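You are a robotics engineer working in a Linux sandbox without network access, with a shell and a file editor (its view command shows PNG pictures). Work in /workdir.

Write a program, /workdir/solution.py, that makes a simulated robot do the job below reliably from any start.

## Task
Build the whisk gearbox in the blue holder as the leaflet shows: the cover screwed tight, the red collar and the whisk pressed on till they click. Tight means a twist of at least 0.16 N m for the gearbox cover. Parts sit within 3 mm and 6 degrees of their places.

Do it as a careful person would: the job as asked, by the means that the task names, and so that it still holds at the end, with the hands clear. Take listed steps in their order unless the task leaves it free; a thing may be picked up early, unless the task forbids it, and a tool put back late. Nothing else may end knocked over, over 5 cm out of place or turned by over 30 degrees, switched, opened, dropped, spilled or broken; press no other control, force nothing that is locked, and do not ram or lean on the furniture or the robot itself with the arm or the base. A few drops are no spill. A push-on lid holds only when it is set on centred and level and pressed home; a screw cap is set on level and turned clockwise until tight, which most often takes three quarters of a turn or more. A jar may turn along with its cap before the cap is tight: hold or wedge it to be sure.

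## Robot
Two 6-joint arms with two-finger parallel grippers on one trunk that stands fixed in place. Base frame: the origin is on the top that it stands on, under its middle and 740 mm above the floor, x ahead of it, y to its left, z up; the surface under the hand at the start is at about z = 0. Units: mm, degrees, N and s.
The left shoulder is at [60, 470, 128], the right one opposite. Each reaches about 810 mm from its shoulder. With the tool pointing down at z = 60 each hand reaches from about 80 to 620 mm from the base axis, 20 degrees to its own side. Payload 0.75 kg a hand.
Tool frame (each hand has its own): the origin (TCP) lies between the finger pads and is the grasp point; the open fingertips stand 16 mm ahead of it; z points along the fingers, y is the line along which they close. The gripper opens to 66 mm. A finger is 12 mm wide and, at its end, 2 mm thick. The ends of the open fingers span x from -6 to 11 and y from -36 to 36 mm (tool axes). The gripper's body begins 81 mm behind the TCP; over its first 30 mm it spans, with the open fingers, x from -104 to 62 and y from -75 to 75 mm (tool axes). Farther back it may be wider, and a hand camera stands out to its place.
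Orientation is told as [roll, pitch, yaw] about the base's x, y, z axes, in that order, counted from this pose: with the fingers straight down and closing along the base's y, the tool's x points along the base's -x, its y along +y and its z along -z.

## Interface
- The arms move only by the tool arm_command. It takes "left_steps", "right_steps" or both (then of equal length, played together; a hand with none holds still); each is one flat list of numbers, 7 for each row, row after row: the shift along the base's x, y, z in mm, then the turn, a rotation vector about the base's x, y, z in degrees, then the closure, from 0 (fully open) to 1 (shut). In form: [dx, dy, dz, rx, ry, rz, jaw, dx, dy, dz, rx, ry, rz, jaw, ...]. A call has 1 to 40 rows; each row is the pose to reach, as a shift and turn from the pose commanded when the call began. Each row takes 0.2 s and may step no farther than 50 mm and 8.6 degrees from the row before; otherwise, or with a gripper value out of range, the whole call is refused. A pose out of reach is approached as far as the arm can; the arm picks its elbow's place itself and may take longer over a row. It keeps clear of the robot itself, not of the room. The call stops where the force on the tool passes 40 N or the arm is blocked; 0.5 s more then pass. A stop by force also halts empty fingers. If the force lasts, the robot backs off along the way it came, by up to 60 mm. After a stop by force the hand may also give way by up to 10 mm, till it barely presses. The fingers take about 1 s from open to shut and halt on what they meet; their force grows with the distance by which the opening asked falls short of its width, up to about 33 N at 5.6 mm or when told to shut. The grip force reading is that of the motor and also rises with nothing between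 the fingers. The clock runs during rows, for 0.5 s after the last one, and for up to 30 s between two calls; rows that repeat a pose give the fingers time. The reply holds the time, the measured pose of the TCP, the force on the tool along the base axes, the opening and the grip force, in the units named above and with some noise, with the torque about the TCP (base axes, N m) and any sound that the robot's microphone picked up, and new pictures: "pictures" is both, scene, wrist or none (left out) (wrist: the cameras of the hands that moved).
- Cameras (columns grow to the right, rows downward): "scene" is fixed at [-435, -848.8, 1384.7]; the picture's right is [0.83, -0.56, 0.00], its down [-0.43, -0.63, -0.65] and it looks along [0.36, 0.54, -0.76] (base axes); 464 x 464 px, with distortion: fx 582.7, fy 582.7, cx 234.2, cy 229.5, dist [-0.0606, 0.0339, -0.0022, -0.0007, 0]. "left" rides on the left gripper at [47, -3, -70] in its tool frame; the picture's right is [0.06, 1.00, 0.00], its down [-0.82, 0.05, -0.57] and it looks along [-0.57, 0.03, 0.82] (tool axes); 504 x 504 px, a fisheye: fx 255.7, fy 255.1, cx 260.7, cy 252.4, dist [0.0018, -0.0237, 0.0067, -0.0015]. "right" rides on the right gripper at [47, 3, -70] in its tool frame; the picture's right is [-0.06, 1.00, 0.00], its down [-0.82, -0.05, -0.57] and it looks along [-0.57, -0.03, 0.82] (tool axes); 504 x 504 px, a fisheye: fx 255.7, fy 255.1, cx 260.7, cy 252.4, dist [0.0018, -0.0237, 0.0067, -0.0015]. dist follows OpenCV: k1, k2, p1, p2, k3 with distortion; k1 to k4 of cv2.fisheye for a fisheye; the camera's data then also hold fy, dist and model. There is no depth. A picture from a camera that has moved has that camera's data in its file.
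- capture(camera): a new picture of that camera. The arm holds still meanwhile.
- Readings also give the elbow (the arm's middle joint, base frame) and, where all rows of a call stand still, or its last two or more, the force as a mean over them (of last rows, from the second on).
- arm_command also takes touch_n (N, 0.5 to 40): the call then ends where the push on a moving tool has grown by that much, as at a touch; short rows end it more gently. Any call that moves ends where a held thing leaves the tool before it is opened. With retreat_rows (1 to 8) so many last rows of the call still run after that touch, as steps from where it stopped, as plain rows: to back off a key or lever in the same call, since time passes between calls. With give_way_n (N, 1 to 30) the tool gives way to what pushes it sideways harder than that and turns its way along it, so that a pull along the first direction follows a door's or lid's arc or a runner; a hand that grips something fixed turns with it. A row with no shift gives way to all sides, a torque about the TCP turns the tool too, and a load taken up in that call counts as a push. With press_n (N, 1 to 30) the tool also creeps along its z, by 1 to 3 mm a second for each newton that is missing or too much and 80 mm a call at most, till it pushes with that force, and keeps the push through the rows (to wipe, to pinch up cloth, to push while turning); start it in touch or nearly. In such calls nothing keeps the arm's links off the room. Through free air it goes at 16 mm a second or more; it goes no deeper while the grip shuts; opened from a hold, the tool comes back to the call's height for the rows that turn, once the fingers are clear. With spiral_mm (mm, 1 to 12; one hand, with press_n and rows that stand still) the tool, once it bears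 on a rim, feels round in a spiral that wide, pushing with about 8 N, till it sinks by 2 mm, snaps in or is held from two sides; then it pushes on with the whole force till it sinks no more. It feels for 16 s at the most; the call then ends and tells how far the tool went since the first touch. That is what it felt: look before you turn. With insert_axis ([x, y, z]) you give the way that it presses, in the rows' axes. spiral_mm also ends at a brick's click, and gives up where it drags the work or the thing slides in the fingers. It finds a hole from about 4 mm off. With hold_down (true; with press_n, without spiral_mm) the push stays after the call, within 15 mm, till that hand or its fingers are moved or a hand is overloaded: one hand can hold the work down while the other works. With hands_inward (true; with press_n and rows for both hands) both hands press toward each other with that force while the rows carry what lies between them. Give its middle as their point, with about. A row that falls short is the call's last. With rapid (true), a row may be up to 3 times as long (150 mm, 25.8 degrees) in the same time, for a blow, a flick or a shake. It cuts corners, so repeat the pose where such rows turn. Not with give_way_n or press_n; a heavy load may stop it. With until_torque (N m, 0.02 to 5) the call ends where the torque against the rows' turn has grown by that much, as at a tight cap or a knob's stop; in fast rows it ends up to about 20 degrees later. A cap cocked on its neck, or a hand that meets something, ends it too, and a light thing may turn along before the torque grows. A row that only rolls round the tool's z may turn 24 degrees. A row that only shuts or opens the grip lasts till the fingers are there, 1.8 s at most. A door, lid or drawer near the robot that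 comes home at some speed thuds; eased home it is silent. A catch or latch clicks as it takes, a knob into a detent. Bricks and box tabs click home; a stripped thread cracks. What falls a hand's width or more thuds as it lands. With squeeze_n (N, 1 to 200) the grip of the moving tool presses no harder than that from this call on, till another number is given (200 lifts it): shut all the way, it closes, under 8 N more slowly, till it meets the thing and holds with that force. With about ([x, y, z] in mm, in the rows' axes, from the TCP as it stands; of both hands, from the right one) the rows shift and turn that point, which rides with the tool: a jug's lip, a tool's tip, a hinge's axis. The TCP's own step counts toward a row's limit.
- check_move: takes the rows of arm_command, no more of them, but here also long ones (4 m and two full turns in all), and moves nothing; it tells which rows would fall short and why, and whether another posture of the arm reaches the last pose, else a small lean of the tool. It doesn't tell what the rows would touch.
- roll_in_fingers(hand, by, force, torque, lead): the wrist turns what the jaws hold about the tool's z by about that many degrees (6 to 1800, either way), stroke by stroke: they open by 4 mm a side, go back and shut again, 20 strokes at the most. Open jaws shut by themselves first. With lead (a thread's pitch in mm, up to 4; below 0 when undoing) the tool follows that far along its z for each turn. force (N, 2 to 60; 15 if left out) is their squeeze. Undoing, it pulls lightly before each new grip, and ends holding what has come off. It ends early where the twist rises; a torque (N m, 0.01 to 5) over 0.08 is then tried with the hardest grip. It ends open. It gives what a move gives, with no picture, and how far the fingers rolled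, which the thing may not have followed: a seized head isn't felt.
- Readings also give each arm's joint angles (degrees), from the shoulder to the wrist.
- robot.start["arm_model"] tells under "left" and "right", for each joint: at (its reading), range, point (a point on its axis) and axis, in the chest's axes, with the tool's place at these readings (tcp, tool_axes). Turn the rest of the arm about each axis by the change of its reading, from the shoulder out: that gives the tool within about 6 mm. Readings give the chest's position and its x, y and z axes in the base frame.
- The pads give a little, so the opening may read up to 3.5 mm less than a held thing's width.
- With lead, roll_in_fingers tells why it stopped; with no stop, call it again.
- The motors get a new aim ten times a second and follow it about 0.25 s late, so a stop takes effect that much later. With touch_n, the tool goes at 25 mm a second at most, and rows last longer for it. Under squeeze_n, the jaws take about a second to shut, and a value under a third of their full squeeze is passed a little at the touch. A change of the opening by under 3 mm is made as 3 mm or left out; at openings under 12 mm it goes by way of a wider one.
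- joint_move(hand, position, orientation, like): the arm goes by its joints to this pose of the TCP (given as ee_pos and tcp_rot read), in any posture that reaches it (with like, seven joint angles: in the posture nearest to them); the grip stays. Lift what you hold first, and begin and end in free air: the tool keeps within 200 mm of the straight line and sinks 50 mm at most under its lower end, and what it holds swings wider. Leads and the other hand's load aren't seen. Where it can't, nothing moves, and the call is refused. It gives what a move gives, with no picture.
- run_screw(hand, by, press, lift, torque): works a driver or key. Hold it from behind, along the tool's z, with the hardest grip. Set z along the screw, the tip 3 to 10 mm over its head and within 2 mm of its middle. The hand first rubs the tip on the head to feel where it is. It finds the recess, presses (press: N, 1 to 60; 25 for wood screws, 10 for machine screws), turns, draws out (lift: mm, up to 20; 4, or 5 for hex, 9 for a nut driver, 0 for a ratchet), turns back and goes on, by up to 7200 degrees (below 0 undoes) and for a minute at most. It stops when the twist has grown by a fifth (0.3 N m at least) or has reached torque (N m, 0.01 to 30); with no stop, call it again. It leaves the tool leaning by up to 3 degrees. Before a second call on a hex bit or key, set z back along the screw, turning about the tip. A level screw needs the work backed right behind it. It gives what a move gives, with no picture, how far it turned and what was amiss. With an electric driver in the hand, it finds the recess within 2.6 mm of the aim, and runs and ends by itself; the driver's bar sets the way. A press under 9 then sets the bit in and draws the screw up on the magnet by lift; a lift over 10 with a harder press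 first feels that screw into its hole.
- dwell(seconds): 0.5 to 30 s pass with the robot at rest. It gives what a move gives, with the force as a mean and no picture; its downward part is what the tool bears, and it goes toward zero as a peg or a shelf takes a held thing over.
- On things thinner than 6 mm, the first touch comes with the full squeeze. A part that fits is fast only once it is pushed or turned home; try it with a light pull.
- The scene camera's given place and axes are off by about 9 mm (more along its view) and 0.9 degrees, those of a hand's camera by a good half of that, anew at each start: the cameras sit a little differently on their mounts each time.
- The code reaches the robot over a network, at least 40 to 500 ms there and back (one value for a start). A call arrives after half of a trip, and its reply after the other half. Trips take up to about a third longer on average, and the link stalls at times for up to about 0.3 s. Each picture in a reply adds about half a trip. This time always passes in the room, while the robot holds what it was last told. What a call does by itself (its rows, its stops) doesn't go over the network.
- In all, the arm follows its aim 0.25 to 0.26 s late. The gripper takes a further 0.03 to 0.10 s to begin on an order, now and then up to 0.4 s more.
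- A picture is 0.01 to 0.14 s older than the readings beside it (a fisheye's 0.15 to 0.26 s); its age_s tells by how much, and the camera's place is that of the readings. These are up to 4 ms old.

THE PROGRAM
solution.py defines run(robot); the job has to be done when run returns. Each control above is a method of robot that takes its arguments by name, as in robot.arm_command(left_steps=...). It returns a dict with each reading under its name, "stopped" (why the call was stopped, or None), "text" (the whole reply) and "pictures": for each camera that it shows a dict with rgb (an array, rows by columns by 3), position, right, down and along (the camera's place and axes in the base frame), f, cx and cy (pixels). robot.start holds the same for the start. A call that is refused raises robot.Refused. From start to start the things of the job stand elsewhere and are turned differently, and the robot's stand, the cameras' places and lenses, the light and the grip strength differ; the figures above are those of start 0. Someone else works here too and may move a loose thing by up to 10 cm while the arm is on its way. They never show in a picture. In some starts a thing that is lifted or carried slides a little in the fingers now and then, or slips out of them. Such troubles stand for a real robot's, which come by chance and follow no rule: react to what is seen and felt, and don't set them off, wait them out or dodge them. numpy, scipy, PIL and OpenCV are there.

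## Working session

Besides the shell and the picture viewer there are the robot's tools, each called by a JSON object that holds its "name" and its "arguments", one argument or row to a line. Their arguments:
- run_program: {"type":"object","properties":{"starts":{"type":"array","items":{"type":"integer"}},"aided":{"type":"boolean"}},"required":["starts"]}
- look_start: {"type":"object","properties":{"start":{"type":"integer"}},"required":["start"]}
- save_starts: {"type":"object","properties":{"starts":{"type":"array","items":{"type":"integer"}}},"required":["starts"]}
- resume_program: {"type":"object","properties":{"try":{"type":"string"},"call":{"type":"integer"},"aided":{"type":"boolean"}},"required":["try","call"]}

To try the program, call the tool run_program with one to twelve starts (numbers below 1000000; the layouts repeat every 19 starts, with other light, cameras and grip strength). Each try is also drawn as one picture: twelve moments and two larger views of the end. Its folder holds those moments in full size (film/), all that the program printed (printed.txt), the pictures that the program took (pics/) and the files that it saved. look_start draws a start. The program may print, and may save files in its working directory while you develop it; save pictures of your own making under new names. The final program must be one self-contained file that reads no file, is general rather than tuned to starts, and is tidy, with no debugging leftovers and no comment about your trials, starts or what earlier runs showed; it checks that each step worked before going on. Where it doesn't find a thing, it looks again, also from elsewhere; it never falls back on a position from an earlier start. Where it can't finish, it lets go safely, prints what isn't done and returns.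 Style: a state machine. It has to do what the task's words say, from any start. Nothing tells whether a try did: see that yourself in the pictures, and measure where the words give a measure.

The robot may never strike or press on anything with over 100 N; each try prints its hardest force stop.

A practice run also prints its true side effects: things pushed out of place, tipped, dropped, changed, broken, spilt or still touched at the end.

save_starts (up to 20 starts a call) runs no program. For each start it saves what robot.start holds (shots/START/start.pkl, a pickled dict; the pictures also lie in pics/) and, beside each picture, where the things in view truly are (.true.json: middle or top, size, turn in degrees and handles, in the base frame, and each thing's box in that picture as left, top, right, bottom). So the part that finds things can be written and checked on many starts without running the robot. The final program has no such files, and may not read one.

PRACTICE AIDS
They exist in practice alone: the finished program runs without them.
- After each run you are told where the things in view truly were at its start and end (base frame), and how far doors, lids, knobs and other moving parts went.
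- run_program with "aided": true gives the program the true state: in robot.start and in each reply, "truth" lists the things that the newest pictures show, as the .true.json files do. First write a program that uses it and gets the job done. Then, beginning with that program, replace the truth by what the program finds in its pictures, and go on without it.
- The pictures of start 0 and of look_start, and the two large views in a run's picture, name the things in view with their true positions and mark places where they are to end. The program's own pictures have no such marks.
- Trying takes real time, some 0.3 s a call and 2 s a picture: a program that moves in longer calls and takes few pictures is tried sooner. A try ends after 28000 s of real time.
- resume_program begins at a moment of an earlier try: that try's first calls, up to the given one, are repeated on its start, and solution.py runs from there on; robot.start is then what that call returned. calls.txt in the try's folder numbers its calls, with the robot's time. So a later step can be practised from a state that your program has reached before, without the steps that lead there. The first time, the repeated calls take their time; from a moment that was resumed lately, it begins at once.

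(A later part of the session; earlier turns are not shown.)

```bash
cd /workdir; cat src/10_geometry.py src/20_camera.py
```

```text
"""Builds the whisk gearbox in the blue holder, in the order of the leaflet.

The arms' readings are some millimetres and degrees off, so every picture of a hand camera is
also used to calibrate that arm against the fingers, the holder and the trays. Lengths are in
mm and angles in degrees.
"""
import copy
import functools

import cv2
import numpy as np

RAD = np.pi / 180
X, Y, Z = np.eye(3)


def turn(vector):
    """The rotation matrix of a rotation vector."""
    return cv2.Rodrigues(np.asarray(vector, float) * RAD)[0]


def turn_vector(matrix):
    return cv2.Rodrigues(np.ascontiguousarray(matrix))[0].ravel() / RAD


def tool_axes(yaw, pitch=0.0, roll=0.0):
    """The tool's axes for an orientation as the robot tells it."""
    return turn(yaw * Z) @ turn(pitch * Y) @ turn(roll * X) @ np.diag([-1.0, 1.0, -1.0])


def unit(vector):
    return vector / (np.linalg.norm(vector, axis=-1, keepdims=True) + 1e-12)


def length(vector):
    return np.linalg.norm(vector, axis=-1)


def dot(a, b):
    return (a * b).sum(-1)


def wrap(angle, period=360.0):
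    return (angle + period / 2) % period - period / 2


def heading(vector):
    return np.arctan2(vector[..., 1], vector[..., 0]) / RAD


def towards(angle):
    """The level unit vector of a heading."""
    angle = np.asarray(angle, float) * RAD
    return np.stack([np.cos(angle), np.sin(angle), 0 * angle], -1)


def turn_onto(a, b):
    """The least rotation that takes unit vector a to unit vector b."""
    axis = np.cross(a, b)
    return turn(unit(axis) * np.arctan2(length(axis), a @ b) / RAD)


class Pose:
    """A place p with axes R; calling it carries points from its own frame to the outer one."""

    def __init__(self, p, axes=None):
        self.p = np.array(p, float)
        self.R = np.eye(3) if axes is None else axes

    def __call__(self, points):
        return np.asarray(points, float) @ self.R.T + self.p

    def __matmul__(self, other):
        return Pose(self(other.p), self.R @ other.R)

    def __add__(self, shift):
        return Pose(self.p + shift, self.R)

    def inverse(self):
        return Pose(-self.R.T @ self.p, self.R.T)

    def gap(self, other):
        """Shift and rotation vector from this pose to the other."""
        return np.r_[other.p - self.p, turn_vector(other.R @ self.R.T)]

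    def moved(self, gap):
        return Pose(self.p + gap[:3], turn(gap[3:]) @ self.R)

    def at_height(self, z):
        return Pose([self.p[0], self.p[1], z], self.R)


def spun(pose, angle):
    """The pose turned about its own z."""
    return Pose(pose.p, pose.R @ turn(angle * Z))


class Chain:
    """Kinematics of one arm."""

    JOINTS = [0, 1, 3, 4, 5, 6]

    def __init__(self, start, side):
        model = start['arm_model'][side]
        chest = Pose(start['chest position'], np.array(start['chest axes']).T)
        self.zero = np.array(model['at'])[self.JOINTS]
        self.limits = np.array(model['range'])[self.JOINTS]
        self.points = chest(np.array(model['point'])[self.JOINTS])
        self.axes = unit(np.array(model['axis'])[self.JOINTS] @ chest.R.T)
        self.tool = chest @ Pose(model['tcp'], turn(turn_vector(np.array(model['tool_axes']).T)))
        self.shoulder = self.points[1]

    def links(self, joints):
        """The tool's pose, and a point on each joint's axis with that axis."""
        rotation, shift, points, axes = np.eye(3), np.zeros(3), [], []
        for point, axis, angle in zip(self.points, self.axes, joints - self.zero):
            points.append(rotation @ point + shift)
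            axes.append(rotation @ axis)
            rotation = rotation @ turn(axis * angle)
            shift = points[-1] - rotation @ point
        return Pose(shift, rotation) @ self.tool, np.array(points), np.array(axes)

    def forward(self, joints):
        return self.links(joints)[0]

    def solve(self, goal, seed):
        """The joint angles nearest to the seed that reach the goal, or None."""
        joints = np.array(seed, float)
        for _ in range(20):
            pose, points, axes = self.links(joints)
            error = pose.gap(goal)
            if np.abs(error).max() < 0.01:
                return joints
            slope = np.vstack([np.cross(axes, pose.p - points).T * RAD, axes.T])
            step = np.linalg.solve(slope.T @ slope + 1e-4 * np.eye(6), slope.T @ error)
            joints += step * min(1.0, 25 / np.abs(step[:5]).max())
        return None

    def reach(self, goal):
        """The joint angles for the goal with the elbow and the forearm's upper side up, or None."""
        seed = self.zero.copy()
        seed[0] += self.axes[0][2] * wrap(heading(goal.p - self.shoulder) - heading(self.tool.p - self.shoulder))
        joints = self.solve(goal, seed)
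        if joints is None:
            return None
        if abs(wrap(joints[3])) > 90:
            joints[3:] = joints[3] + 180, -joints[4], joints[5] + 180
        joints = wrap(joints)
        return joints if (joints > self.limits[:, 0] + 6).all() and (joints < self.limits[:, 1] - 6).all() else None

    def sweep(self, first, last, pace):
        """Poses on the way by the joints from first to last, about pace mm apart."""
        coarse = [self.forward(joints) for joints in np.linspace(first, last, 7)]
        gaps = np.array([a.gap(b) for a, b in zip(coarse, coarse[1:])])
        count = int(np.ceil(6 * max(length(gaps[:, :3]).max() / pace, length(gaps[:, 3:]).max() / 6.5, 1 / 6)))
        return [self.forward(joints) for joints in np.linspace(first, last, count + 1)[1:]]


class Obstacle:
    """An upright box with rounded edges that stands on the bench; it may lean along its x."""

    def __init__(self, pose, top, half=(0.0, 0.0), radius=0.0, lean=0.0):
        self.frame, self.top, self.half, self.radius, self.lean = pose.inverse(), top, np.array(half), radius, lean

    def distances(self, points):
        local = self.frame(points)
        local[..., 0] -= self.lean * points[..., 2]
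        aside = length(np.maximum(np.abs(local[..., :2]) - self.half, 0)) - self.radius
        return np.maximum(aside, points[..., 2] - self.top)


def clearances(points, obstacles):
    """How far the points stay from each obstacle."""
    return np.array([obstacle.distances(points).min() for obstacle in obstacles])
# ---------------------------------------------------------------- pictures and edges

BRIGHT = np.array([1.0, 1.0, 1.0]) / 3
RED = np.array([1.0, -0.5, -0.5])
GREEN = np.array([-0.5, 1.0, -0.5])
BLUE = np.array([-0.5, -0.5, 1.0])
ANY = np.zeros(3)
BENCH = np.array([112.5, 150.0, 131.5])

# Corners of a finger's outline in the tool frame, y counted from half the opening.
FINGER_OUTLINE = np.array([[14.79, 15.85, -15], [9.21, 0.16, 16], [-1.02, -0.04, 15.23], [-21.27, 5.72, -40]])
FINGER_ROOT = np.array([[-29, 7, -62], [-29, 70, -62], [30, 70, -55], [21, 33, -45]])


class Edges:
    """Points on edges, each with its tangent and the colour by which its left side stands out."""

    def __init__(self, points, tangents, colour):
        self.points, self.tangents = points, tangents
        self.colour = np.broadcast_to(colour, points.shape)

    @staticmethod
    def circle(radius, z, colour, count=48, centre=(0.0, 0.0)):
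        angles = (np.arange(count) + 0.5) * 360 / count
        return Edges(radius * towards(angles) + [centre[0], centre[1], z], towards(angles + 90), colour)

    @staticmethod
    def line(start, end, colour, count, trim=0.0):
        start, end = np.array(start, float), np.array(end, float)
        along = unit(end - start)
        steps = np.linspace(trim, length(end - start) - trim, count)
        return Edges(start + steps[:, None] * along, np.tile(along, (count, 1)), colour)

    @staticmethod
    def rectangle(half_x, half_y, z, colour, count, trim):
        corners = np.array([[1, -1, 1], [1, 1, 1], [-1, 1, 1], [-1, -1, 1]]) * [half_x, half_y, z]
        return Edges.join(*(Edges.line(corners[k - 1], corners[k], colour, count, trim) for k in range(4)))

    @staticmethod
    def join(*many):
        return Edges(*(np.vstack([getattr(e, name) for e in many]) for name in ('points', 'tangents', 'colour')))

    def __getitem__(self, chosen):
        return Edges(self.points[chosen], self.tangents[chosen], self.colour[chosen])

    def __len__(self):
        return len(self.points)

    def placed(self, pose):
        return Edges(pose(self.points), self.tangents @ pose.R.T, self.colour)

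    def wall_seen(self, eye):
        """The sine of the angle under which the wall below each edge point is seen; below 0 it is hidden."""
        return dot(np.cross(self.tangents, Z), unit(eye - self.points))


def behind_cylinder(points, eye, centre, radius, top):
    """Which points an upright cylinder hides from the eye."""
    way = eye - points
    flat, offset = way[:, :2], points[:, :2] - centre[:2]
    limit = np.clip((top - points[:, 2]) / np.maximum(way[:, 2], 1e-6), 0, 1)
    nearest = np.clip(-dot(offset, flat) / (dot(flat, flat) + 1e-9), 0, limit)
    return (length(offset + flat * nearest[:, None]) < radius) & (limit > 0)


def tint(rgb):
    """Colour without its brightness: each channel's logarithm less their mean."""
    logarithm = np.log(rgb.astype(np.float32) + 8)
    return logarithm - logarithm.mean(-1, keepdims=True)


def greenness(rgb):
    """1 on the bare bench, falling to 0 on anything that is not green."""
    shade, bench = tint(rgb), tint(BENCH)
    return np.clip(((shade[..., 1:2] - shade[..., ::2]) / (bench[1] - bench[::2])).min(-1), 0, 1)


def white_balance(rgb):
    """The gains that give the bench in a picture its standard colour."""
    colours = cv2.blur(rgb, (5, 5)).reshape(-1, 3).astype(np.float32)
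    bench = colours[(greenness(colours) > 0.2) & (colours[:, 1] > 70) & (colours[:, 1] > 1.1 * colours[:, 0])]
    return BENCH / np.median(bench, 0) if len(bench) > 5000 else np.ones(3)


class View:
    """One picture of a hand camera, with the camera's pose as far as it is known."""

    def __init__(self, picture, pose, gains):
        self.pose = pose
        self.rgb = (picture['rgb'] * gains).astype(np.float32)
        self.rgb *= white_balance(self.rgb)[1]
        self.smooth = cv2.GaussianBlur(self.rgb, (0, 0), 0.6)
        self.focal = np.array([picture['f'], picture['fy']])
        self.centre = np.array([picture['cx'], picture['cy']])
        self.lens = np.r_[picture['dist'][::-1], 1.0]
        rows, columns = np.mgrid[:self.rgb.shape[0], :self.rgb.shape[1]]
        inside = np.hypot(columns - self.centre[0], rows - self.centre[1]) < 1.07 * self.focal[0]
        inside &= rows < self.centre[1] + 0.72 * self.focal[1]
        self.clear = cv2.erode(inside.astype(np.uint8), np.ones((5, 5)), borderValue=0)

    def project(self, points):
        local = (points - self.pose.p) @ self.pose.R
        radius = length(local[..., :2]) + 1e-9
        angle = np.minimum(np.arctan2(radius, local[..., 2]), 1.4)
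        scale = angle * np.polyval(self.lens, angle ** 2) / radius
        return local[..., :2] * scale[..., None] * self.focal + self.centre

    def rays(self, pixels):
        offset = (np.asarray(pixels, float) - self.centre) / self.focal
        angle = radius = length(offset) + 1e-9
        for _ in range(8):
            angle = radius / np.polyval(self.lens, angle ** 2)
        local = np.concatenate([offset * (np.sin(angle) / radius)[..., None], np.cos(angle)[..., None]], -1)
        return local @ self.pose.R.T

    def showing(self, image):
        """This view with another image in place of its picture."""
        other = copy.copy(self)
        other.smooth = image.astype(np.float32)
        return other

    def blurred(self, blur):
        return self.showing(cv2.GaussianBlur(self.rgb, (0, 0), blur))

    def without(self, *hulls):
        """This view with what these hulls hide left out."""
        other = copy.copy(self)
        other.clear = self.clear.copy()
        for hull in hulls:
            other.cover(hull, 2)
        return other

    def cover(self, points, margin=4):
        """Marks the hull of these points as blocking the view."""
        hull = cv2.convexHull(np.round(self.project(points)).astype(np.int32))
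        cv2.fillConvexPoly(self.clear, hull, 0)
        cv2.polylines(self.clear, [hull], True, 0, 2 * margin)

    def is_clear(self, pixels):
        index = np.clip(np.round(pixels).astype(int), 0, np.array(self.clear.shape[::-1]) - 1)
        return self.clear[index[..., 1], index[..., 0]] > 0

    def colours(self, pixels):
        return cv2.remap(self.smooth, pixels.astype(np.float32), None, cv2.INTER_LINEAR, borderMode=cv2.BORDER_REPLICATE)

    def crossing(self, edges):
        """Each edge point's pixel, the way across its edge there, and how fast it goes that way as it moves."""
        pixels = self.project(edges.points)
        across = unit(self.project(edges.points + 0.05 * edges.tangents) - pixels)[:, ::-1] * [-1, 1]
        slope = np.stack([dot(self.project(edges.points + 0.05 * axis) - pixels, across) for axis in (X, Y, Z)], 1)
        return pixels, across, slope / 0.05

    def match(self, edges, reach, least=8.0):
        """Seeks each edge point across its edge, up to reach pixels away.

        Gives the distance to what was found in pixels, the slope as from crossing, and which points were found.
        """
        pixels, across, slope = self.crossing(edges)
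        along = across[:, ::-1] * [1, -1]
        steps = np.arange(-reach - 1.5, reach + 1.51, 0.5)
        track = pixels[:, None] + steps[:, None] * across[:, None]
        profile = sum(self.colours(track + side * along[:, None]) for side in (-1, 0, 1)) / 3
        change, steps = profile[:, :-4] - profile[:, 4:], steps[2:-2]
        strength = np.where(edges.colour.any(1)[:, None], dot(change, edges.colour[:, None]), length(change) / 1.7)
        peaks = (strength[:, 1:-1] >= strength[:, :-2]) & (strength[:, 1:-1] > strength[:, 2:])
        score = np.where(peaks, strength[:, 1:-1] * np.exp(-0.5 * (steps[1:-1] / reach) ** 2), 0)
        best = score.argmax(1) + 1
        before, peak, after = (strength[np.arange(len(best)), best + k] for k in (-1, 0, 1))
        distance = steps[best] + 0.25 * (before - after) / np.minimum(before - 2 * peak + after, -1e-6)
        found = (score.max(1) > 0) & (peak > least)
        return np.where(found, distance, 0.0), slope, found

    def contrast(self, edges, offsets):
        """How well the edges show when shifted by each of the offsets, from -1 to 1."""
        along = 1.5 * self.crossing(edges)[1][:, ::-1] * [1, -1]
        across, pixels = along[:, ::-1] * [-1, 1], self.project(edges.points + offsets[:, None])
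        change, drift = (self.colours(pixels - way) - self.colours(pixels + way) for way in (across, along))
        strength = np.where(edges.colour.any(1), dot(change, edges.colour), length(change) - 1.5 * length(drift))
        clear = self.is_clear(pixels)
        return (np.tanh(strength / 25) * clear).sum(1) / np.maximum(clear.sum(1), len(edges) / 2)

    def visible(self, edges):
        return edges[self.is_clear(self.project(edges.points))]


def edge_weights(distance, found, reach):
    """Weights of edge matches: wary while the search is wide, and deaf to outliers."""
    noise = max(0.5, reach / 4)
    return found / noise ** 2 / (1 + (distance / noise) ** 2)
```

```bash
cd /workdir; cat src/70_build.py
```

```text
# ---------------------------------------------------------------- the state machine

SPINS = np.arange(-180, 180, 15)
DITHER = (0, -1, 1, -2, 2)
LOOKOUTS = [np.array([x, y, 0.0]) for x in (40, 220, 400) for y in range(-360, 361, 180)]
MOST_TROUBLES = 8
COVER_SQUEEZE, COVER_TWIST = 20, 0.3


def back(tool, distance):
    """The tool's pose drawn back along the fingers."""
    return tool + -distance * tool.R[:, 2]


def crowding(points, obstacles):
    """The cost of coming so near to the obstacles and the bench."""
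    room = np.r_[clearances(points, obstacles), points[:, 2].min()]
    return (60 / (room + 0.5) ** 2).sum() if room.min() > -0.3 else np.inf


class Build:
    """Each state does one thing, checks it and returns the next state, or raises Trouble."""

    def __init__(self, robot):
        self.robot, self.bench = robot, Bench()
        self.arms = [Arm(robot, side, self.bench) for side in ('left', 'right')]
        self.arm, self.thing, self.held = self.arms[0], None, None
        self.last_seen = LOOKOUTS[7]
        self.troubles, self.chance = 0, np.random.default_rng(0)

    def run(self):
        state = self.survey
        while state:
            try:
                state = state()
            except (Trouble, self.robot.Refused) as trouble:
                state = self.recover(trouble)

    @property
    def wanted(self):
        """The parts that are still to be set, in their order."""
        return [part for part, _ in STEPS[len(self.bench.built):]]

    @property
    def part(self):
        return self.thing.part

    @property
    def carrier(self):
        """What the present part goes onto."""
        return next((thing for thing in self.bench.built if thing.part is CARRIERS.get(self.part)), self.bench.holder)

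    def target(self, height):
        """The pose of the present part at this height over its place."""
        pin, frame = STEPS[len(self.bench.built)][1], self.carrier.pose
        return Pose(frame.p if pin is None else frame(Holder.PINS[pin]), frame.R).at_height(height)

    def next_step(self):
        built = self.bench.built
        if built and not built[-1].fast:
            return self.reach_cover if built[-1].part is COVER else self.reach_top
        return self.approach if self.wanted else self.finish

    # -------------------------------------------------------- getting about

    def take_turn(self, arm):
        """Makes this the working arm and sends the other home."""
        for other in self.arms:
            if other is not arm and length(other.tool.p - other.home.p) > 60:
                self.go_home(other)
        self.arm = arm

    def go_home(self, arm):
        self.arm = arm
        if not arm.travel(arm.home, self.bench.obstacles()):
            raise Trouble('an arm finds no way home')

    def go_to_best(self, options):
        """Goes to the cheapest of the options (cost, arm, goal, onward poses, ...) that can be reached.

        After troubles, chance has a say, so that the same thing is not tried over and over.
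        """
        options = sorted((option for option in options if option[0] < np.inf),
                         key=lambda option: option[0] + self.troubles * self.chance.random())
        for _ in range(30):
            if not options:
                break
            _, arm, goal, onward, *_ = options[0]
            self.take_turn(arm)
            if arm.travel(goal, self.bench.obstacles(), onward, look=True):
                return options[0]
            options = [option for option in options if option[1] is not arm or np.abs(goal.gap(option[2])).max() > 11]
        raise OutOfReach('no arm can get there')

    def view_of(self, place, distance, arms, twist=0.0):
        """Looks at the place from above and between the fingers."""
        obstacles, outline, options = self.bench.obstacles(), hand_outline(FULL_OPENING), []
        for arm in arms:
            arm.asked_opening = FULL_OPENING
            sight = arm.eye.in_tool().p + distance * unit(Z - 0.4 * X)
            for axes, lean in ((tool_axes(yaw, -lean), lean) for yaw in SPINS[::2] for lean in (0, 15, 30)):
                pose = Pose(place - axes @ sight, axes)
                cost = arm.awkwardness(pose, 0, twist * arm.sign) + (lean / 15) ** 2 + (arm is not self.arm)
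                options.append((cost + crowding(pose(outline) - 15 * Z, obstacles), arm, pose, []))
        return self.go_to_best(options)[1].look(afresh=True)

    # -------------------------------------------------------- finding

    def survey(self):
        """Looks over the bench, finds the fixtures and the parts, and calibrates both arms at the holder."""
        bench, views = self.bench, [arm.look(afresh=True) for arm in self.arms]
        for count, (x, y, pitch) in enumerate(((330, 220, 0), (200, 220, 20), (400, 130, 0), (260, 320, 10))):
            for self.arm in self.arms * (count < 2 or not bench.holder.known):
                if self.arm.travel(Pose([x, y * self.arm.sign, 230], tool_axes(0, pitch)), bench.robot, look=True):
                    views.append(self.arm.look(afresh=True))
        if not bench.holder.known:
            raise Trouble('the holder is not in sight')
        bench.survey(self.wanted, views)
        for arm in self.arms:
            for distance, twist in ((250, -30), (165, 40)):
                views.append(self.view_of(bench.holder.pose([0, 0, 30]), distance, [arm], twist))
        bench.survey(self.wanted, views)
        bench.surveyed = True
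        return self.approach

    def search(self):
        """Looks for the next part from one place after another, beginning where it was last seen."""
        bench, views = self.bench, []
        for place in [self.last_seen * (1 - Z)] + sorted(LOOKOUTS, key=lambda place: length(place - self.last_seen)):
            try:
                views.append(self.view_of(place, 250, self.arms))
            except OutOfReach:
                continue
            bench.forget_absent(views[-1])
            bench.find(self.wanted, views[-3:])
            if any(thing.part is self.wanted[0] for thing in bench.loose):
                return self.approach
        bench.refuted = []
        raise Trouble(f'the {self.wanted[0].name} is nowhere to be seen')

    def locate(self, view, span):
        """Measures where the loose thing is, and tells whether it shows there; if not, it is given up."""
        shape, thing = self.part.shape, self.thing
        if self.part is not WHISK:
            pose = shape.locate(view, thing.pose, (span, span, 0.1))[0]
        elif is_upright(thing.pose):
            pose = shape.locate(view, thing.pose, (span / 2, span / 2, 0.5))[0]
        else:
            pose = shape.climb([view], thing.pose, self.bench.heights, span / 4)
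            frame = Pose(pose(self.part.grip * Z), np.roll(pose.R, 1, 1)[:, [0, 2, 1]] * [1, 1, -1])
            pose, self.fit = shape.locate(view, pose, (18, 2, 1, 0.01, 1, 2), frame)
        if self.part is DECK:
            pose = spun(pose, pin_heading(view, pose, 60))
        self.presence = shape.presence(view, pose)
        self.last_seen = thing.pose.p
        if self.presence < 0.25:
            self.bench.loose.remove(thing)
            self.bench.refuted.append(thing)
            return False
        thing.pose = pose
        return True

    # -------------------------------------------------------- taking

    def placings(self, arm, held, spins):
        """The cost of each way of setting the part home, held like this and turned by each of the spins."""
        part, obstacles = self.part, self.bench.obstacles(self.thing)
        if part is not self.wanted[0]:
            return np.zeros(1)
        outline, rise = hand_outline(part.width + 8), part.meet + 18 - part.release
        poses = [spun(self.target(part.release), spin) @ held.inverse() for spin in spins]
        return np.array([arm.awkwardness(pose, rise) + crowding(pose(outline), obstacles) for pose in poses])

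    def grasps(self):
        """The ways to take the thing so that it can be set home, as options to go to."""
        part, obstacles, options = self.part, self.bench.obstacles(self.thing), []
        for arm in self.arms:
            arm.asked_opening = min(part.width + 18, FULL_OPENING)
            outline = hand_outline(arm.asked_opening)
            for lean, lean_cost in part.leans.items():
                held = part.held(lean)
                placings = self.placings(arm, held, SPINS[::8] + 60 if part is DECK else SPINS)
                if placings.min() == np.inf:
                    continue
                for spin in SPINS:
                    grasp = spun(self.thing.pose, spin) @ held.inverse()
                    cost = crowding(grasp(outline), obstacles) + (grasp.R[2, 1] / 0.1) ** 2
                    if cost < np.inf:
                        cost += arm.awkwardness(grasp, 50) + lean_cost
                        cost += (self.placings(arm, spun(held, -spin), [0, 120, 240]) if part is DECK else placings).min()
                        hover = back(grasp, 45 if part is WHISK else max(28, part.shape.height - part.grip + 12))
                        options.append((cost, arm, hover, [grasp], spun(held, -spin)))
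        return options

    def approach(self):
        """Takes a hand over the next part, or the whisk if that is in the way, and looks whether it is still there."""
        loose = sorted(self.bench.loose, key=lambda thing: length(thing.pose.p - self.bench.holder.pose.p))
        things = [thing for thing in loose if thing.part is self.wanted[0]]
        if not things:
            return self.search
        in_the_way = [thing for thing in loose if thing.part is WHISK and thing not in things
                      and clearances(things[0].pose.p[None], WHISK.shape.obstacles(thing.pose)).min() < 40]
        for self.thing in things + in_the_way:
            try:
                self.held = self.go_to_best(self.grasps())[-1]
            except OutOfReach:
                continue
            return self.grasp if self.locate(self.arm.look(), 12) else self.search
        self.last_seen = things[0].pose.p
        self.bench.loose.remove(things[0])
        raise Trouble(f'no hand can take the {self.wanted[0].name}')

    def grasp(self):
        """Goes down round the part, shuts the fingers and measures how the part sits in them."""
        arm, part = self.arm, self.part
        turned = self.thing.pose @ self.held.inverse()
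        arm.move(back(turned, 12), 5, look=True)
        if not self.locate(arm.look(), 4):
            return self.back_off
        if is_upright(self.thing.pose):
            self.held = Pose(self.held.p, turned.R.T @ self.thing.pose.R)
        self.bench.loose.remove(self.thing)
        arm.settle(self.thing.pose @ self.held.inverse(), (1.5, 2.5, 1.2))
        arm.set_opening(0, look=True)
        if not -3.5 < arm.opening - part.width < 2:
            raise Trouble(f'the fingers shut to {arm.opening:.0f} mm on the {part.name}')
        self.held = arm.tool.inverse() @ self.thing.pose
        arm.load = part.shape.hull(self.held)
        self.measure_hold(arm.look(), 0.1)
        return self.carry if part is self.wanted[0] else self.put_down

    def measure_hold(self, view, slack):
        """Measures where the part sits in the hand."""
        arm, shape = self.arm, self.part.shape
        if arm.opening < self.part.width - 4:
            raise Trouble(f'the {self.part.name} has left the fingers')
        axis = unit(self.held.R[:, 2] * [1, 0, 1])
        axes, spans = np.array([np.cross(Y, axis), Y, axis]).T, (4, 0.2, slack)
        held = Pose(self.held.p * [1, 0, 1], turn_onto(self.held.R[:, 2], axis) @ self.held.R if self.part is DECK else axes)
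        if self.part is WHISK:
            axes, spans = axes @ turn(-90 * Y), (6, 0.2, 0.05, 0.01, 0.1, 1)
        pose, self.fit = shape.locate(view, arm.tool @ held, spans, arm.tool @ Pose(FINGERTIP - self.part.depth * Z, axes))
        if self.part is DECK:
            pose = spun(pose, pin_heading(view, pose, 15))
        self.held = arm.tool.inverse() @ pose
        arm.load = shape.hull(self.held)

    def put_down(self):
        """Sets the held part down: where it was taken or, if it is the whisk, on a free spot near there."""
        arm, thing, obstacles = self.arm, self.thing, self.bench.obstacles()
        outline, options = hand_outline(thing.part.width + 18), []
        for cost, pose in self.bench.free_spots(thing):
            hand = pose @ self.held.inverse()
            options.append((cost + arm.awkwardness(hand, 50) + crowding(hand(outline) + Z, obstacles), arm, hand + 20 * Z, [hand], pose))
        thing.pose = self.go_to_best(options)[-1]
        arm.look()
        arm.move(thing.pose @ self.held.inverse() + -Z, 2, contact=True)
        self.let_go(thing.part.width + 18, 35)
        self.bench.loose.append(thing)
        return self.next_step

    # -------------------------------------------------------- setting

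    def hand_at(self, height):
        return spun(self.target(height) + self.nudge, self.spin) @ self.held.inverse()

    def miss(self):
        """How far the part's foot is from where it is meant to meet the build."""
        return (self.arm.tool @ self.held).p - self.target(self.part.meet).p - self.nudge

    def carry(self):
        """Takes the part over its place."""
        spins, options = [0, 120, 240] if self.part is DECK else SPINS, []
        self.landings, self.nudge, self.bench.clicked = 0, np.zeros(3), False
        for self.spin, cost in zip(spins, self.placings(self.arm, self.held, spins)):
            options.append((cost, self.arm, self.hand_at(self.part.meet + 18), [self.hand_at(self.part.release)], self.spin))
        self.spin = self.go_to_best(options)[-1]
        return self.aim

    def aim(self):
        """Comes down in ever shorter steps, correcting at each."""
        view = self.arm.look()
        self.measure_hold(view, 0.3)
        if self.carrier is not self.bench.holder:
            self.bench.measure_built(self.carrier, view.without(view.tool(self.arm.load)), 2.5 if self.part is WHISK else 1.5)
        line_of_sight = unit((self.target(0).p - view.pose.p) * (1 - Z))
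        self.nudge = line_of_sight * DITHER[self.landings] * (1.6 if self.part is WHISK else 0.7)
        for count in range(10):
            aside, above = length(self.miss()[:2]), self.miss()[2]
            if above < 5.5 and aside < 0.7 + 0.05 * count:
                return self.land
            above = max(0.45 * above, min(3.5, above - 0.6)) if above > 2 else 7
            self.arm.move(self.hand_at(self.part.meet + above), 3, look=count == 0)
            if count == 0:
                self.measure_hold(self.arm.look(), 0.3)
            if self.miss()[2] > above + 4:
                break
        return self.lift_again

    def land(self):
        """Lowers the part, and tells by the height it gets to whether it went on."""
        arm, part = self.arm, self.part
        lowest = part.release - (3 if part.release == part.seat else 0.5)
        for height in dict.fromkeys([max(lowest, part.meet - 10), lowest]):
            arm.move(self.hand_at(height), 2, look=True, contact=True)
            arm.look()
            allowed = max(height + 3, part.release) + (4.5 if part in PRESS_OPENINGS else 2.5)
            if self.miss()[2] > min(-2.5, allowed - part.meet) or length(self.miss()[:2]) > 3:
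                return self.lift_again
        return self.release

    def lift_again(self):
        """Lifts the part off the build, for another try at setting it."""
        self.arm.move(self.hand_at(self.part.meet + 14), 4, look=True)
        self.landings += 1
        if self.landings == len(DITHER):
            raise Trouble(f'the {self.part.name} does not go on')
        return self.aim

    def release(self):
        """Lets go, draws back and looks whether the part is in its place."""
        arm, part = self.arm, self.part
        self.bench.add_built(part, self.target(part.seat))
        self.let_go(part.width + (5 if part is PINION else 9), 45 if part is WHISK else max(30, part.shape.height - part.grip + 15))
        if part is not WHISK:
            self.presence = self.bench.measure_built(self.bench.built[-1], arm.look(), 3)
        self.troubles = 0
        return self.next_step

    def let_go(self, opening, distance):
        arm = self.arm
        arm.move(arm.tool)
        arm.set_opening(opening)
        arm.load = None
        if arm.opening < arm.asked_opening - 3:
            raise Trouble('the fingers do not open')
        arm.move(back(arm.tool, distance), 5, look=True)

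    # -------------------------------------------------------- fastening

    def reach_cover(self):
        """Takes a hand round the cover where it can turn it the farthest in one stroke."""
        obstacles, outline, options = self.bench.obstacles(*self.bench.built), hand_outline(FULL_OPENING), []
        axis = Pose(self.bench.holder.pose.p).at_height(COVER.seat - 3)
        for arm in self.arms:
            arm.asked_opening = FULL_OPENING
            for lean, lean_cost in COVER.leans.items():
                poses = 2 * [spun(axis, spin) @ COVER.held(lean).inverse() for spin in range(360, 0, -5)]
                costs = np.tile([arm.awkwardness(pose, 50) + crowding(pose(outline), obstacles) for pose in poses[:72]], 2)
                for most in (39, 20):
                    cost, first, count = min((costs[first:first + count].mean() + 200 / count, first, count)
                                             for first in range(72) for count in range(8, most, 3))
                    options.append((cost + lean_cost, arm, back(poses[first], 50), poses[first:first + count]))
        self.stroke = self.go_to_best(options)[-1]
        self.arm.look()
        self.arm.move(self.stroke[0], 5)
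        self.turned = self.stalls = 0
        return self.screw

    def screw(self):
        """Turns the cover by one stroke; it is tight once the twist has stopped two strokes running."""
        arm, cover = self.arm, self.bench.built[-1]
        arm.settle(self.stroke[0], (1.5, 1.5, 2.5))
        arm.set_opening(0, COVER_SQUEEZE)
        if abs(arm.opening - COVER.width) > 3:
            raise Trouble('the fingers miss the cover')
        arm.follow(self.stroke[1:], contact=True, push=3, until_torque=COVER_TWIST)
        reached = np.argmin([length(pose.gap(arm.tool)[3:]) for pose in self.stroke])
        self.turned += 5 * reached
        self.stalls = (self.stalls * (reached < 4) + 1) * bool(arm.reply['stopped'])
        self.report()
        if self.stalls == 2:
            self.let_go(FULL_OPENING, 50)
            cover.fast, cover.local = True, Pose([0, 0, HOMES[COVER]])
            return self.next_step
        if self.turned > 2000:
            raise Trouble('the cover does not get tight')
        arm.set_opening(FULL_OPENING)
        arm.follow(self.stroke[reached::-1])
        return self.screw

    def report(self):
        pass

    def reach_top(self):
        """Takes the fingertips over the part that is to be pressed home."""
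        thing, options = self.bench.built[-1], []
        opening, top = PRESS_OPENINGS[thing.part], thing.pose + thing.part.shape.height * Z
        obstacles, outline = self.bench.obstacles(*self.bench.built), hand_outline(opening)
        for arm in self.arms:
            arm.asked_opening = opening
            for lean, lean_cost in LEANS.items():
                tip = FINGERTIP if lean == 0 else FINGER_OUTLINE[1 if lean > 0 else 2] * [1, 0, 1]
                for spin in SPINS:
                    pose = spun(top, spin) @ Pose(tip, tool_axes(0, -lean).T).inverse()
                    cost = arm.awkwardness(pose, 20) + crowding(pose(outline), obstacles) + lean_cost + (arm is not self.arm)
                    options.append((cost, arm, pose + 14 * Z, [pose]))
        self.pressing = self.go_to_best(options)[3][0]
        self.arm.look()
        return self.press

    def press(self):
        """Pushes on the part's top, harder each time, till it clicks."""
        arm, thing = self.arm, self.bench.built[-1]
        arm.settle(self.pressing + 5 * Z, (1, 1, 2))
        for push in range(12, 50, 6):
            arm.follow([self.pressing + -2 * Z] * 9, rest=2, contact=True, push=push)
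            self.report()
            if self.bench.clicked or arm.reading('force')[2] > 33:
                break
        arm.move(self.pressing + 30 * Z, 5)
        if not self.bench.clicked:
            raise Trouble(f'the {thing.part.name} does not click')
        thing.fast, thing.local = True, thing.local.at_height(HOMES[thing.part])
        return self.next_step

    # -------------------------------------------------------- troubles, and the end

    def recover(self, trouble):
        """Counts the trouble against the present step, and gives up when there were too many."""
        print('Trouble:', trouble)
        self.troubles += 1
        return self.back_off if self.troubles <= MOST_TROUBLES else self.finish

    def holds(self):
        """Whether the part is in the fingers; if it has slipped out, it will be looked for below the hand."""
        if self.arm.load is not None and self.arm.opening < self.part.width - 4:
            self.arm.load, self.last_seen = None, self.arm.tool(FINGERTIP)
        return self.arm.load is not None

    def back_off(self):
        """Gets the hand into free air, so that the step can begin afresh."""
        arm = self.arm
        arm.stand()
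        if self.holds():
            return self.put_down
        self.let_go(max(arm.opening + 9, arm.asked_opening), 30)
        return self.next_step if self.bench.surveyed else self.survey

    def finish(self):
        """Sets down what is held, clears the hands and tells what is not done."""
        clearing = [self.put_down] * self.holds() + [self.back_off] * (self.troubles > MOST_TROUBLES)
        for action in clearing + [functools.partial(self.go_home, arm) for arm in self.arms]:
            try:
                action()
            except (Trouble, self.robot.Refused) as trouble:
                print('Trouble:', trouble)
        left = [f'fasten the {thing.part.name}' for thing in self.bench.built if not thing.fast]
        left += [f'set the {part.name}' for part in self.wanted]
        print('Not done: ' + ', '.join(left) if left else 'The gearbox is built.')


def run(robot):
    Build(robot).run()
```

```bash
cd /workdir; cat src/30_calibration.py src/40_arm.py
```

```text
# ---------------------------------------------------------------- fixtures and calibration

class Fixture:
    """A thing that stays in its place and whose edges show where a camera is.

    looks: how it looks from above, as boxes (kind of colour, half x, half y), each painted over the last.
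    """

    def __init__(self, belief, name, half, top, colour, looks):
        self.belief, self.name, self.half, self.top, self.looks = belief, name, np.array(half), top, looks
        self.rim = Edges.rectangle(*half, top, colour, 20, 7)
        self.slot = belief.allot([100.0, 100.0, 100.0])
        self.known = False

    @property
    def pose(self):
        x, y, yaw = self.belief.mean[self.slot]
        return Pose([x, y, 0], turn(yaw * Z))

    def put(self, pose):
        self.belief.reset(self.slot, [*pose.p[:2], heading(pose.R[:, 0])], [40.0, 40.0, 10.0])
        self.known = True

    def covers(self, points, margin=0.0):
        return self.known & (np.abs(self.pose.inverse()(points)[..., :2]) < self.half + margin).all(-1)


class Box(Fixture):
    """A tray, or the block for the whisk; floor is the height at which things lie on it."""

    def __init__(self, belief, name, half, top, floor, colour, looks):
        super().__init__(belief, name, half, top, colour, looks)
        self.floor, self.colour = floor, colour

    def coarse(self, view):
        """The view in which to seek the edges from afar: only what stands out from the bench shows."""
        return view.showing(-60 * greenness(view.smooth)[..., None] * self.colour / (self.colour @ self.colour))

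    def edges(self, eye):
        rim = self.rim.placed(self.pose)
        return rim[(rim.wall_seen(eye) < 0) & (length(rim.points - eye) < 460)]

    def obstacles(self):
        if self.floor == self.top:
            return [Obstacle(self.pose, self.top, self.half)]
        return [Obstacle(self.pose + self.pose.R[:, axis] * side * (self.half[axis] - 3), self.top,
                         np.where(np.arange(2) == axis, 4, self.half)) for axis in (0, 1) for side in (1, -1)]


class Holder(Fixture):
    """The blue block on its plate, with the gear base; built holds the radius and top of what stands on that."""

    PLATE, PLATE_TOP = np.array([37.5, 61.45]), 6.0
    DRUM_RADIUS, DRUM_TOP = 25.65, 36.0
    PINS = 12.6 * towards([0, 120, 240])
    SCREWS = np.array([[x, y, 6.0] for x in (-27, 27) for y in (-54, 54)])

    def __init__(self, belief):
        looks = [('bare', 66, 52), (None, 50, 70), ('blue', 33, 41), (None, 32, 32), ('dark', 15, 15)]
        super().__init__(belief, 'holder', (38.1, 45.95), 20.0, BLUE, looks)
        self.floor = self.top
        plate = Edges.rectangle(*self.PLATE, self.PLATE_TOP, RED + BRIGHT, 16, 3)
        self.plate = plate[np.abs(plate.points[:, 1]) > self.half[1] + 3]
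        drum = Edges.circle(self.DRUM_RADIUS, self.DRUM_TOP, -BLUE - BRIGHT)
        self.drum = drum[np.abs(wrap(heading(drum.points), 120)) > 22]
        self.built = []

    def obstacles(self):
        return [Obstacle(self.pose, self.top, self.half), Obstacle(self.pose, self.PLATE_TOP, self.PLATE),
                Obstacle(self.pose, 27, radius=30), Obstacle(self.pose, self.DRUM_TOP, radius=self.DRUM_RADIUS),
                *(Obstacle(Pose(self.pose(pin)), 46, radius=2) for pin in self.PINS)]

    def coarse(self, view):
        """The view in which to seek the edges from afar: light and shade are taken out."""
        return view.showing(100 * tint(view.smooth))

    def edges(self, eye):
        eye = self.pose.inverse()(eye)
        plate = self.plate[self.plate.wall_seen(eye) < 0.15]
        past_block = plate.points + (eye - plate.points) * (self.top - self.PLATE_TOP) / (eye[2] - self.PLATE_TOP)
        plate = plate[np.abs(past_block[:, 1]) > self.half[1] + 2]
        edges = Edges.join(self.rim[self.rim.wall_seen(eye) < 0.01], plate)
        edges = edges[~behind_cylinder(edges.points, eye, np.zeros(3), 30.5, 27.0)]
        edges = edges[~behind_cylinder(edges.points, eye, np.zeros(3), self.DRUM_RADIUS + 1.5, self.DRUM_TOP + 3)]
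        edges = Edges.join(edges, self.drum[self.drum.wall_seen(eye) < -0.15])
        for radius, top in self.built:
            edges = edges[~behind_cylinder(edges.points, eye, np.zeros(3), radius + 1.5, top)]
        return edges.placed(self.pose)


class Belief:
    """A Gaussian estimate of the arms' errors, the cameras' mounts and the fixtures' places."""

    def __init__(self):
        self.mean, self.spread = np.zeros(0), np.zeros((0, 0))

    def allot(self, deviations):
        slot = slice(len(self.mean), len(self.mean) + len(deviations))
        self.mean = np.pad(self.mean, (0, len(deviations)))
        self.spread = np.pad(self.spread, (0, len(deviations)))
        self.reset(slot, 0.0, deviations)
        return slot

    def reset(self, slot, mean, deviations):
        self.fade(slot, 0.0, deviations)
        self.mean[slot] = mean

    def saved(self):
        return self.mean.copy(), self.spread.copy()

    def restore(self, saved):
        self.mean, self.spread = saved[0].copy(), saved[1].copy()

    def loosen(self, slot, deviations):
        self.spread[slot, slot] += np.diag(np.square(deviations))

    def fade(self, slot, kept, deviations):
        """Lets these values drift back towards zero, keeping a share of what was known."""
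        self.mean[slot] *= kept
        self.spread[slot, :] *= kept
        self.spread[:, slot] *= kept
        self.spread[slot, slot] += np.diag(np.square(deviations)) * (1 - kept ** 2)

    def update(self, measure, reaches):
        """Takes in one picture; measure(reach) gives slopes, distances and weights at the present mean."""
        start, knowledge = self.mean.copy(), np.linalg.inv(self.spread)
        for reach in reaches:
            slope, distance, weight = measure(reach)
            total = knowledge + slope.T @ (slope * weight[:, None])
            self.mean += np.linalg.solve(total, slope.T @ (weight * distance) - knowledge @ (self.mean - start))
        self.spread = np.linalg.inv(total)


class Eye:
    """An arm's hand camera, and what its pictures have told about that arm's errors."""

    WANDER = np.array([0.08, 0.2, 0.2, 0.25, 0.25, 0.2])

    def __init__(self, belief, chain, picture, tool):
        self.belief, self.chain = belief, chain
        self.offset = belief.allot([2.5] * 6)
        self.wander = belief.allot(self.WANDER)
        self.mount = belief.allot([6.0] * 3 + [0.5] * 3)
        axes = np.array([picture['right'], picture['down'], picture['along']]).T
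        self.told_mount = tool.inverse() @ Pose(picture['position'], turn(turn_vector(axes)))
        self.gains = white_balance(picture['rgb'])
        self.last_joints = np.zeros(6)

    def memory(self, joints):
        """The share of the error seen in the last picture that still holds at these joint angles."""
        return np.exp(-length(joints - self.last_joints) / 60)

    def bias(self, joints):
        """True joint angles less read ones."""
        return self.belief.mean[self.offset] + self.memory(joints) * self.belief.mean[self.wander]

    def in_tool(self):
        return self.told_mount.moved(self.belief.mean[self.mount])

    def fit_fingers(self, picture, opening):
        """Finds the camera's place on the hand from the outline of the empty fingers."""
        view, outline = View(picture, self.in_tool(), self.gains), []
        for side in (1, -1):
            corners = ((FINGER_OUTLINE + opening / 2 * Y) * [1, side, 1])
            for start, end, count in zip(corners, corners[1:], (14, 5, 20)):
                ends = (start, end)[::side]
                outline.append(Edges.line(*ends, -BRIGHT, count, 0.1 * length(end - start)))
        outline = Edges.join(*outline)

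        def measure(reach):
            view.pose = self.in_tool()
            distance, slope, found = view.match(outline, reach, 15)
            slopes = np.zeros((len(outline), len(self.belief.mean)))
            slopes[:, self.mount] = -np.hstack([slope, np.cross(outline.points - view.pose.p, slope) * RAD])
            return slopes, distance, edge_weights(distance, found, reach)

        self.belief.update(measure, (25, 20, 15, 10, 6, 4, 3, 2, 2))

    def place(self, view):
        """Gives the view the pose that is now believed."""
        view.tool = self.chain.forward(view.joints + self.bias(view.joints))
        view.pose = view.tool @ self.in_tool()

    def view(self, picture, joints, opening):
        view = View(picture, self.in_tool(), self.gains)
        finger = np.vstack([FINGER_OUTLINE, FINGER_ROOT]) + opening / 2 * Y
        finger = np.linspace(finger, np.roll(finger, 1, 0), 5).reshape(-1, 3)
        for side in (1, -1):
            view.cover(finger * [1, side, 1])
        view.eye, view.joints, view.matched = self, joints, {}
        self.place(view)
        return view

    def learn(self, view, fixtures, hints, load):
        """Fits the fixtures in a view, leaving out those that do not fit.

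        hints: roughly the pixels of some fixtures' rims; load: points in the tool frame that hide them.
        """
        self.belief.fade(self.wander, 0.95 * self.memory(view.joints), self.WANDER)
        self.last_joints = view.joints
        fixtures, before, free = list(fixtures), self.belief.saved(), view.clear.copy()
        if load is not None:
            view.cover(view.tool(load))
        coarse = {fixture: fixture.coarse(view) for fixture in fixtures}

        def measure(reach):
            tool, points, axes = self.chain.links(view.joints + self.bias(view.joints))
            view.pose = tool @ self.in_tool()
            by_joint = np.vstack([np.cross(axes, view.pose.p - points).T * RAD, axes.T])
            rows, view.matched = [(np.zeros((0, len(self.belief.mean))), np.zeros(0), np.zeros(0))], {}
            for fixture in fixtures:
                edges = view.visible(fixture.edges(view.pose.p))
                if reach > 15 and fixture in hints:
                    edges = fixture.rim.placed(fixture.pose)
                    pixels, across, slope = view.crossing(edges)
                    distance, found = dot(hints[fixture] - pixels, across), np.ones(len(edges), bool)
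                elif reach <= 15 and len(edges) >= 12:
                    coarse[fixture].pose = view.pose
                    distance, slope, found = (coarse[fixture] if reach > 3 else view).match(edges, reach)
                else:
                    continue
                by_camera = -np.hstack([slope, np.cross(edges.points - view.pose.p, slope) * RAD])
                slopes = np.zeros((len(edges), len(self.belief.mean)))
                slopes[:, self.offset] = slopes[:, self.wander] = by_camera @ by_joint
                slopes[:, self.mount] = by_camera @ np.kron(np.eye(2), tool.R)
                slopes[:, fixture.slot] = np.c_[slope[:, :2], np.cross(edges.points - fixture.pose.p, slope)[:, 2] * RAD]
                rows.append((slopes, distance, edge_weights(distance, found, reach)))
                view.matched[fixture] = (found & (np.abs(distance) < 1)).mean(), len(edges)
            return tuple(np.concatenate(column) for column in zip(*rows))

        while True:
            self.belief.update(measure, (40, 30, 20, 15, 10, 6, 4, 3, 2, 2)[0 if hints else 4:])
            worst = min(view.matched, key=view.matched.get, default=None)
            if worst is None or view.matched[worst][0] > 0.6:
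                break
            fixtures.remove(worst)
            self.belief.restore(before)
        view.clear = free
        self.place(view)
# ---------------------------------------------------------------- arms

FINGERTIP = np.array([4.1, 0.0, 15.6])
FULL_OPENING = 66.0


class Trouble(Exception):
    """A step did not work out; it may be tried again."""


class OutOfReach(Trouble):
    """No arm can get to a place."""


def hand_outline(opening):
    """Points on the fingers, the gripper's body and the wrist, in the tool frame."""
    z = np.r_[np.arange(16, -20, -4), np.arange(-24, -81, -8)]
    levels = [-81, -45, -15, 0, 16]
    back, front, thickness = (np.interp(z, levels, sizes) for sizes in
                              ([-30, -23, -12.5, -7, -1], [30, 21, 15, 12, 9.3], [42, 33, 16, 9, 2.5]))
    fingers = [np.stack([x, side * (opening / 2 + y), z], 1) for side in (1, -1)
               for x in (back, (back + front) / 2, front) for y in (0 * z, thickness)]
    body = np.stack(np.meshgrid(np.linspace(-104, 62, 9), np.linspace(-75, 75, 8), [-81, -125]), -1).reshape(-1, 3)
    camera = [[x, y, -60] for x in (42, 66) for y in (-20, 0, 20)]
    return np.vstack([*fingers, body, camera, *(Edges.circle(50, z, ANY, 10).points for z in (-160, -200, -240))])


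class Arm:
    """Moves one hand to true poses, allowing for the arm's errors and its joints' friction."""

    MOST_ROWS, MOST_INWARD_SWING, CRUISE = 40, 75.0, 85.0
    DEGREES_PER_NM = np.array([0.15, 0.15, 0.15, 0.3, 0.2, 0.5])

    def __init__(self, robot, side, bench):
        self.robot, self.side, self.bench = robot, side, bench
        self.chain = Chain(robot.start, side)
        self.sign = np.sign(self.chain.shoulder[1])
        self.home = Pose([240, 300 * self.sign, 200], tool_axes(-20 * self.sign))
        self.asked_opening = FULL_OPENING
        self.load = None
        self.read(robot.start)
        self.aims = self.idle_aims()
        self.eye = Eye(bench.belief, self.chain, self.picture, self.chain.forward(self.joints))
        self.eye.fit_fingers(self.picture, self.opening)

    def read(self, reply):
        self.reply, self.picture = reply, (reply.get('pictures') or {}).get(self.side)
        told = Pose(self.reading('ee_pos'), tool_axes(*self.reading('tcp_rot')[::-1]))
        rounded = self.reading('joint angles')[Chain.JOINTS]
        exact = self.chain.solve(told, rounded)
        self.joints = exact if exact is not None and np.abs(exact - rounded).max() < 0.5 else rounded
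        self.opening = float(self.reading('opening'))
        self.bench.clicked |= 'snap' in str(reply.get('heard'))

    def reading(self, name):
        return np.array(self.reply[f'{self.side}_{name}'], float)

    @property
    def true_joints(self):
        return self.joints + self.eye.bias(self.joints)

    @property
    def tool(self):
        return self.chain.forward(self.true_joints)

    def give(self, pose):
        """How far each joint's aim lies from it to bear the weight, and how far it must lead to overcome friction."""
        reach = length((pose.p - self.chain.shoulder)[:2])
        return (np.array([0, -0.0019 * reach, 0, 0, 0, 0]),
                np.array([0.12, max(0.25, 0.0026 * reach - 0.4), 0.37, 0.16, 0.22, 0.14]))

    def idle_aims(self):
        return self.joints + self.give(self.chain.forward(self.joints))[0]

    def line(self, goal, pace, start=None):
        """Poses along the straight way to the goal, at most pace mm apart."""
        start = start or self.tool
        gap = start.gap(goal)
        count = int(np.ceil(max(length(gap[:3]) / pace, length(gap[3:]) / 5, 1)))
        return [start.moved(gap * k / count) for k in range(1, count + 1)]

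    def bend(self, joints):
        """How far each joint's aim must lead for the fingertips to push down with one newton."""
        tool, points, axes = self.chain.links(joints)
        return self.DEGREES_PER_NM * dot(axes, np.cross(tool(FINGERTIP) - points, -Z)) / 1000

    def rows(self, poses, push=0.0):
        """The rows that take the tool through these poses, with the joints' aims and their readings in the last.

        push: the downward force that builds up on the way.
        """
        joints, true, origin, rows = self.joints, self.true_joints, self.chain.forward(self.aims), []
        lead = self.aims - joints - self.give(origin)[0]
        for pose, force in zip(poses, np.minimum(np.linspace(0, 1.4 * push, len(poses)), push)):
            true = self.chain.solve(pose, true)
            if true is None:
                raise Trouble('a place is out of reach')
            following = true - self.eye.bias(true - self.eye.bias(joints))
            sag, play = self.give(pose)
            sag = sag + force * self.bend(true)
            lead = np.clip(np.clip(lead, -play, play) + 12 * (following - joints), -play, play)
            joints = following
            row = np.r_[origin.gap(self.chain.forward(joints + sag + lead)), 1 - self.asked_opening / FULL_OPENING]
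            if rows and length(row[3:6] - rows[-1][3:6]) > 180:
                row[3:6] -= 360 * unit(row[3:6])
            rows.append(row)
        count = int(max(length(rows[0][:3]) / 45, length(rows[0][3:6]) / 8)) + 1
        easing = [np.r_[rows[0][:6] * k / count, rows[0][6]] for k in range(1, count)]
        return np.array(easing + rows), joints + sag + lead, joints

    def steps(self, rows):
        return {f'{self.side}_steps': [float(value) for value in np.ravel(rows)]}

    def follow(self, poses, look=False, rest=1, contact=False, push=0.0, **options):
        """Plays the poses, one a row; with contact, the hand may end pressed against something."""
        while len(poses) + rest + look > self.MOST_ROWS - 1:
            self.follow(poses[:28], rest=0, **options)
            poses = poses[28:]
        rows, aims, expected = self.rows(poses + poses[-1:] * (rest + look), push)
        self.read(self.robot.arm_command(**self.steps(rows), pictures='wrist' if look else 'none', **options))
        error = self.joints - expected
        self.aims = aims if contact else aims + 0.4 * error / max(1.0, np.abs(error).max())
        stopped = self.reply['stopped']
        if stopped:
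            self.aims = self.idle_aims()
            if 'left the tool' in stopped and self.load is None and not contact:
                self.move(poses[-1], 5, look=look)
            elif 'until_torque' not in options or 'torque' not in stopped:
                raise Trouble(stopped)

    def move(self, goal, pace=30.0, **options):
        self.follow(self.line(goal, pace), **options)

    def settle(self, goal, tolerance, pace=4.0):
        """Moves to the goal and corrects till it is within the tolerance along the tool's axes."""
        for _ in range(6):
            self.move(goal, pace)
            if (np.abs((goal.p - self.tool.p) @ goal.R) < tolerance).all():
                return

    def stand(self, look=False, **options):
        """A call whose rows stand still."""
        row = [0, 0, 0, 0, 0, 0, 1 - self.asked_opening / FULL_OPENING]
        self.read(self.robot.arm_command(**self.steps([row] * 3), pictures='wrist' if look else 'none', **options))

    def set_opening(self, opening, squeeze=200, look=False):
        """Works the fingers while the hand stands still."""
        self.asked_opening = min(opening, FULL_OPENING)
        self.stand(look, squeeze_n=squeeze)

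    def look(self, afresh=False):
        """The hand camera's view from where the arm stands; afresh, the fixtures are sought all over it."""
        picture, self.picture = self.picture or self.robot.capture(camera=self.side)['pictures'][self.side], None
        view = self.eye.view(picture, self.joints, self.opening)
        self.bench.learn(view, afresh, self.load)
        return view

    def awkwardness(self, pose, rise=0.0, twist=0.0):
        """How ill the pose, and one as much higher as rise, suit the arm; twist is the wrist's roll wished for."""
        joints = self.chain.reach(pose + rise * Z)
        if joints is None or joints[2] < 18 or (rise and self.chain.reach(pose) is None):
            return np.inf
        swing = joints[0] - self.eye.bias(joints)[0] - self.MOST_INWARD_SWING
        if swing > 0:
            return np.inf
        return (max(0.0, 45 - joints[2]) / 10) ** 2 + max(0.0, swing + 2) ** 2 + ((joints[5] - twist) / 70) ** 2

    def route(self, goal, obstacles):
        """Poses that go up, across as low as is safe, and down to the goal."""
        start, best, least = self.tool, None, np.inf
        outline = hand_outline(max(self.opening, self.asked_opening))
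        outline = outline if self.load is None else np.vstack([outline, self.load])
        for detour in ([], [self.home]):
            for height in np.arange(min(start.p[2], goal.p[2]), 300, 15):
                up, *others = (pose.at_height(max(height, pose.p[2])) for pose in (start, *detour, goal))
                joints = [self.chain.solve(up, self.true_joints)] + [self.chain.reach(pose) for pose in others]
                if any(angles is None for angles in joints) or height / 2 > least:
                    break
                across = [pose for ends in zip(joints, joints[1:]) for pose in self.chain.sweep(*ends, 30)]
                points = np.array([pose(outline) for pose in [up] + across])
                room = clearances(points, obstacles)
                low = max(0.0, self.CRUISE - points[..., 2].min(1).max()) * (length((goal.p - start.p)[:2]) > 60)
                cost = np.square(np.maximum(0, 25 - room)).sum() + height / 2 + 2 * low + 100 * len(detour)
                if room.min() > 2 and cost < least:
                    best, least = self.line(up, 15) + across + self.line(goal, 15, across[-1]), cost
        return best

    def can_follow(self, poses):
        """Whether the robot expects to get through these poses."""
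        rows = self.rows(poses)[0]
        rows = rows[::-(len(rows) // self.MOST_ROWS + 1)][::-1]
        return 'fall short' not in self.robot.check_move(**self.steps(rows))['text']

    def travel(self, goal, obstacles, onward=(), **options):
        """Goes to the goal if there is a way there and on through the onward poses; tells whether it did."""
        poses = self.route(goal, obstacles)
        if poses is None or not self.can_follow(poses + list(onward)):
            return False
        self.follow(poses, **options)
        return True
```

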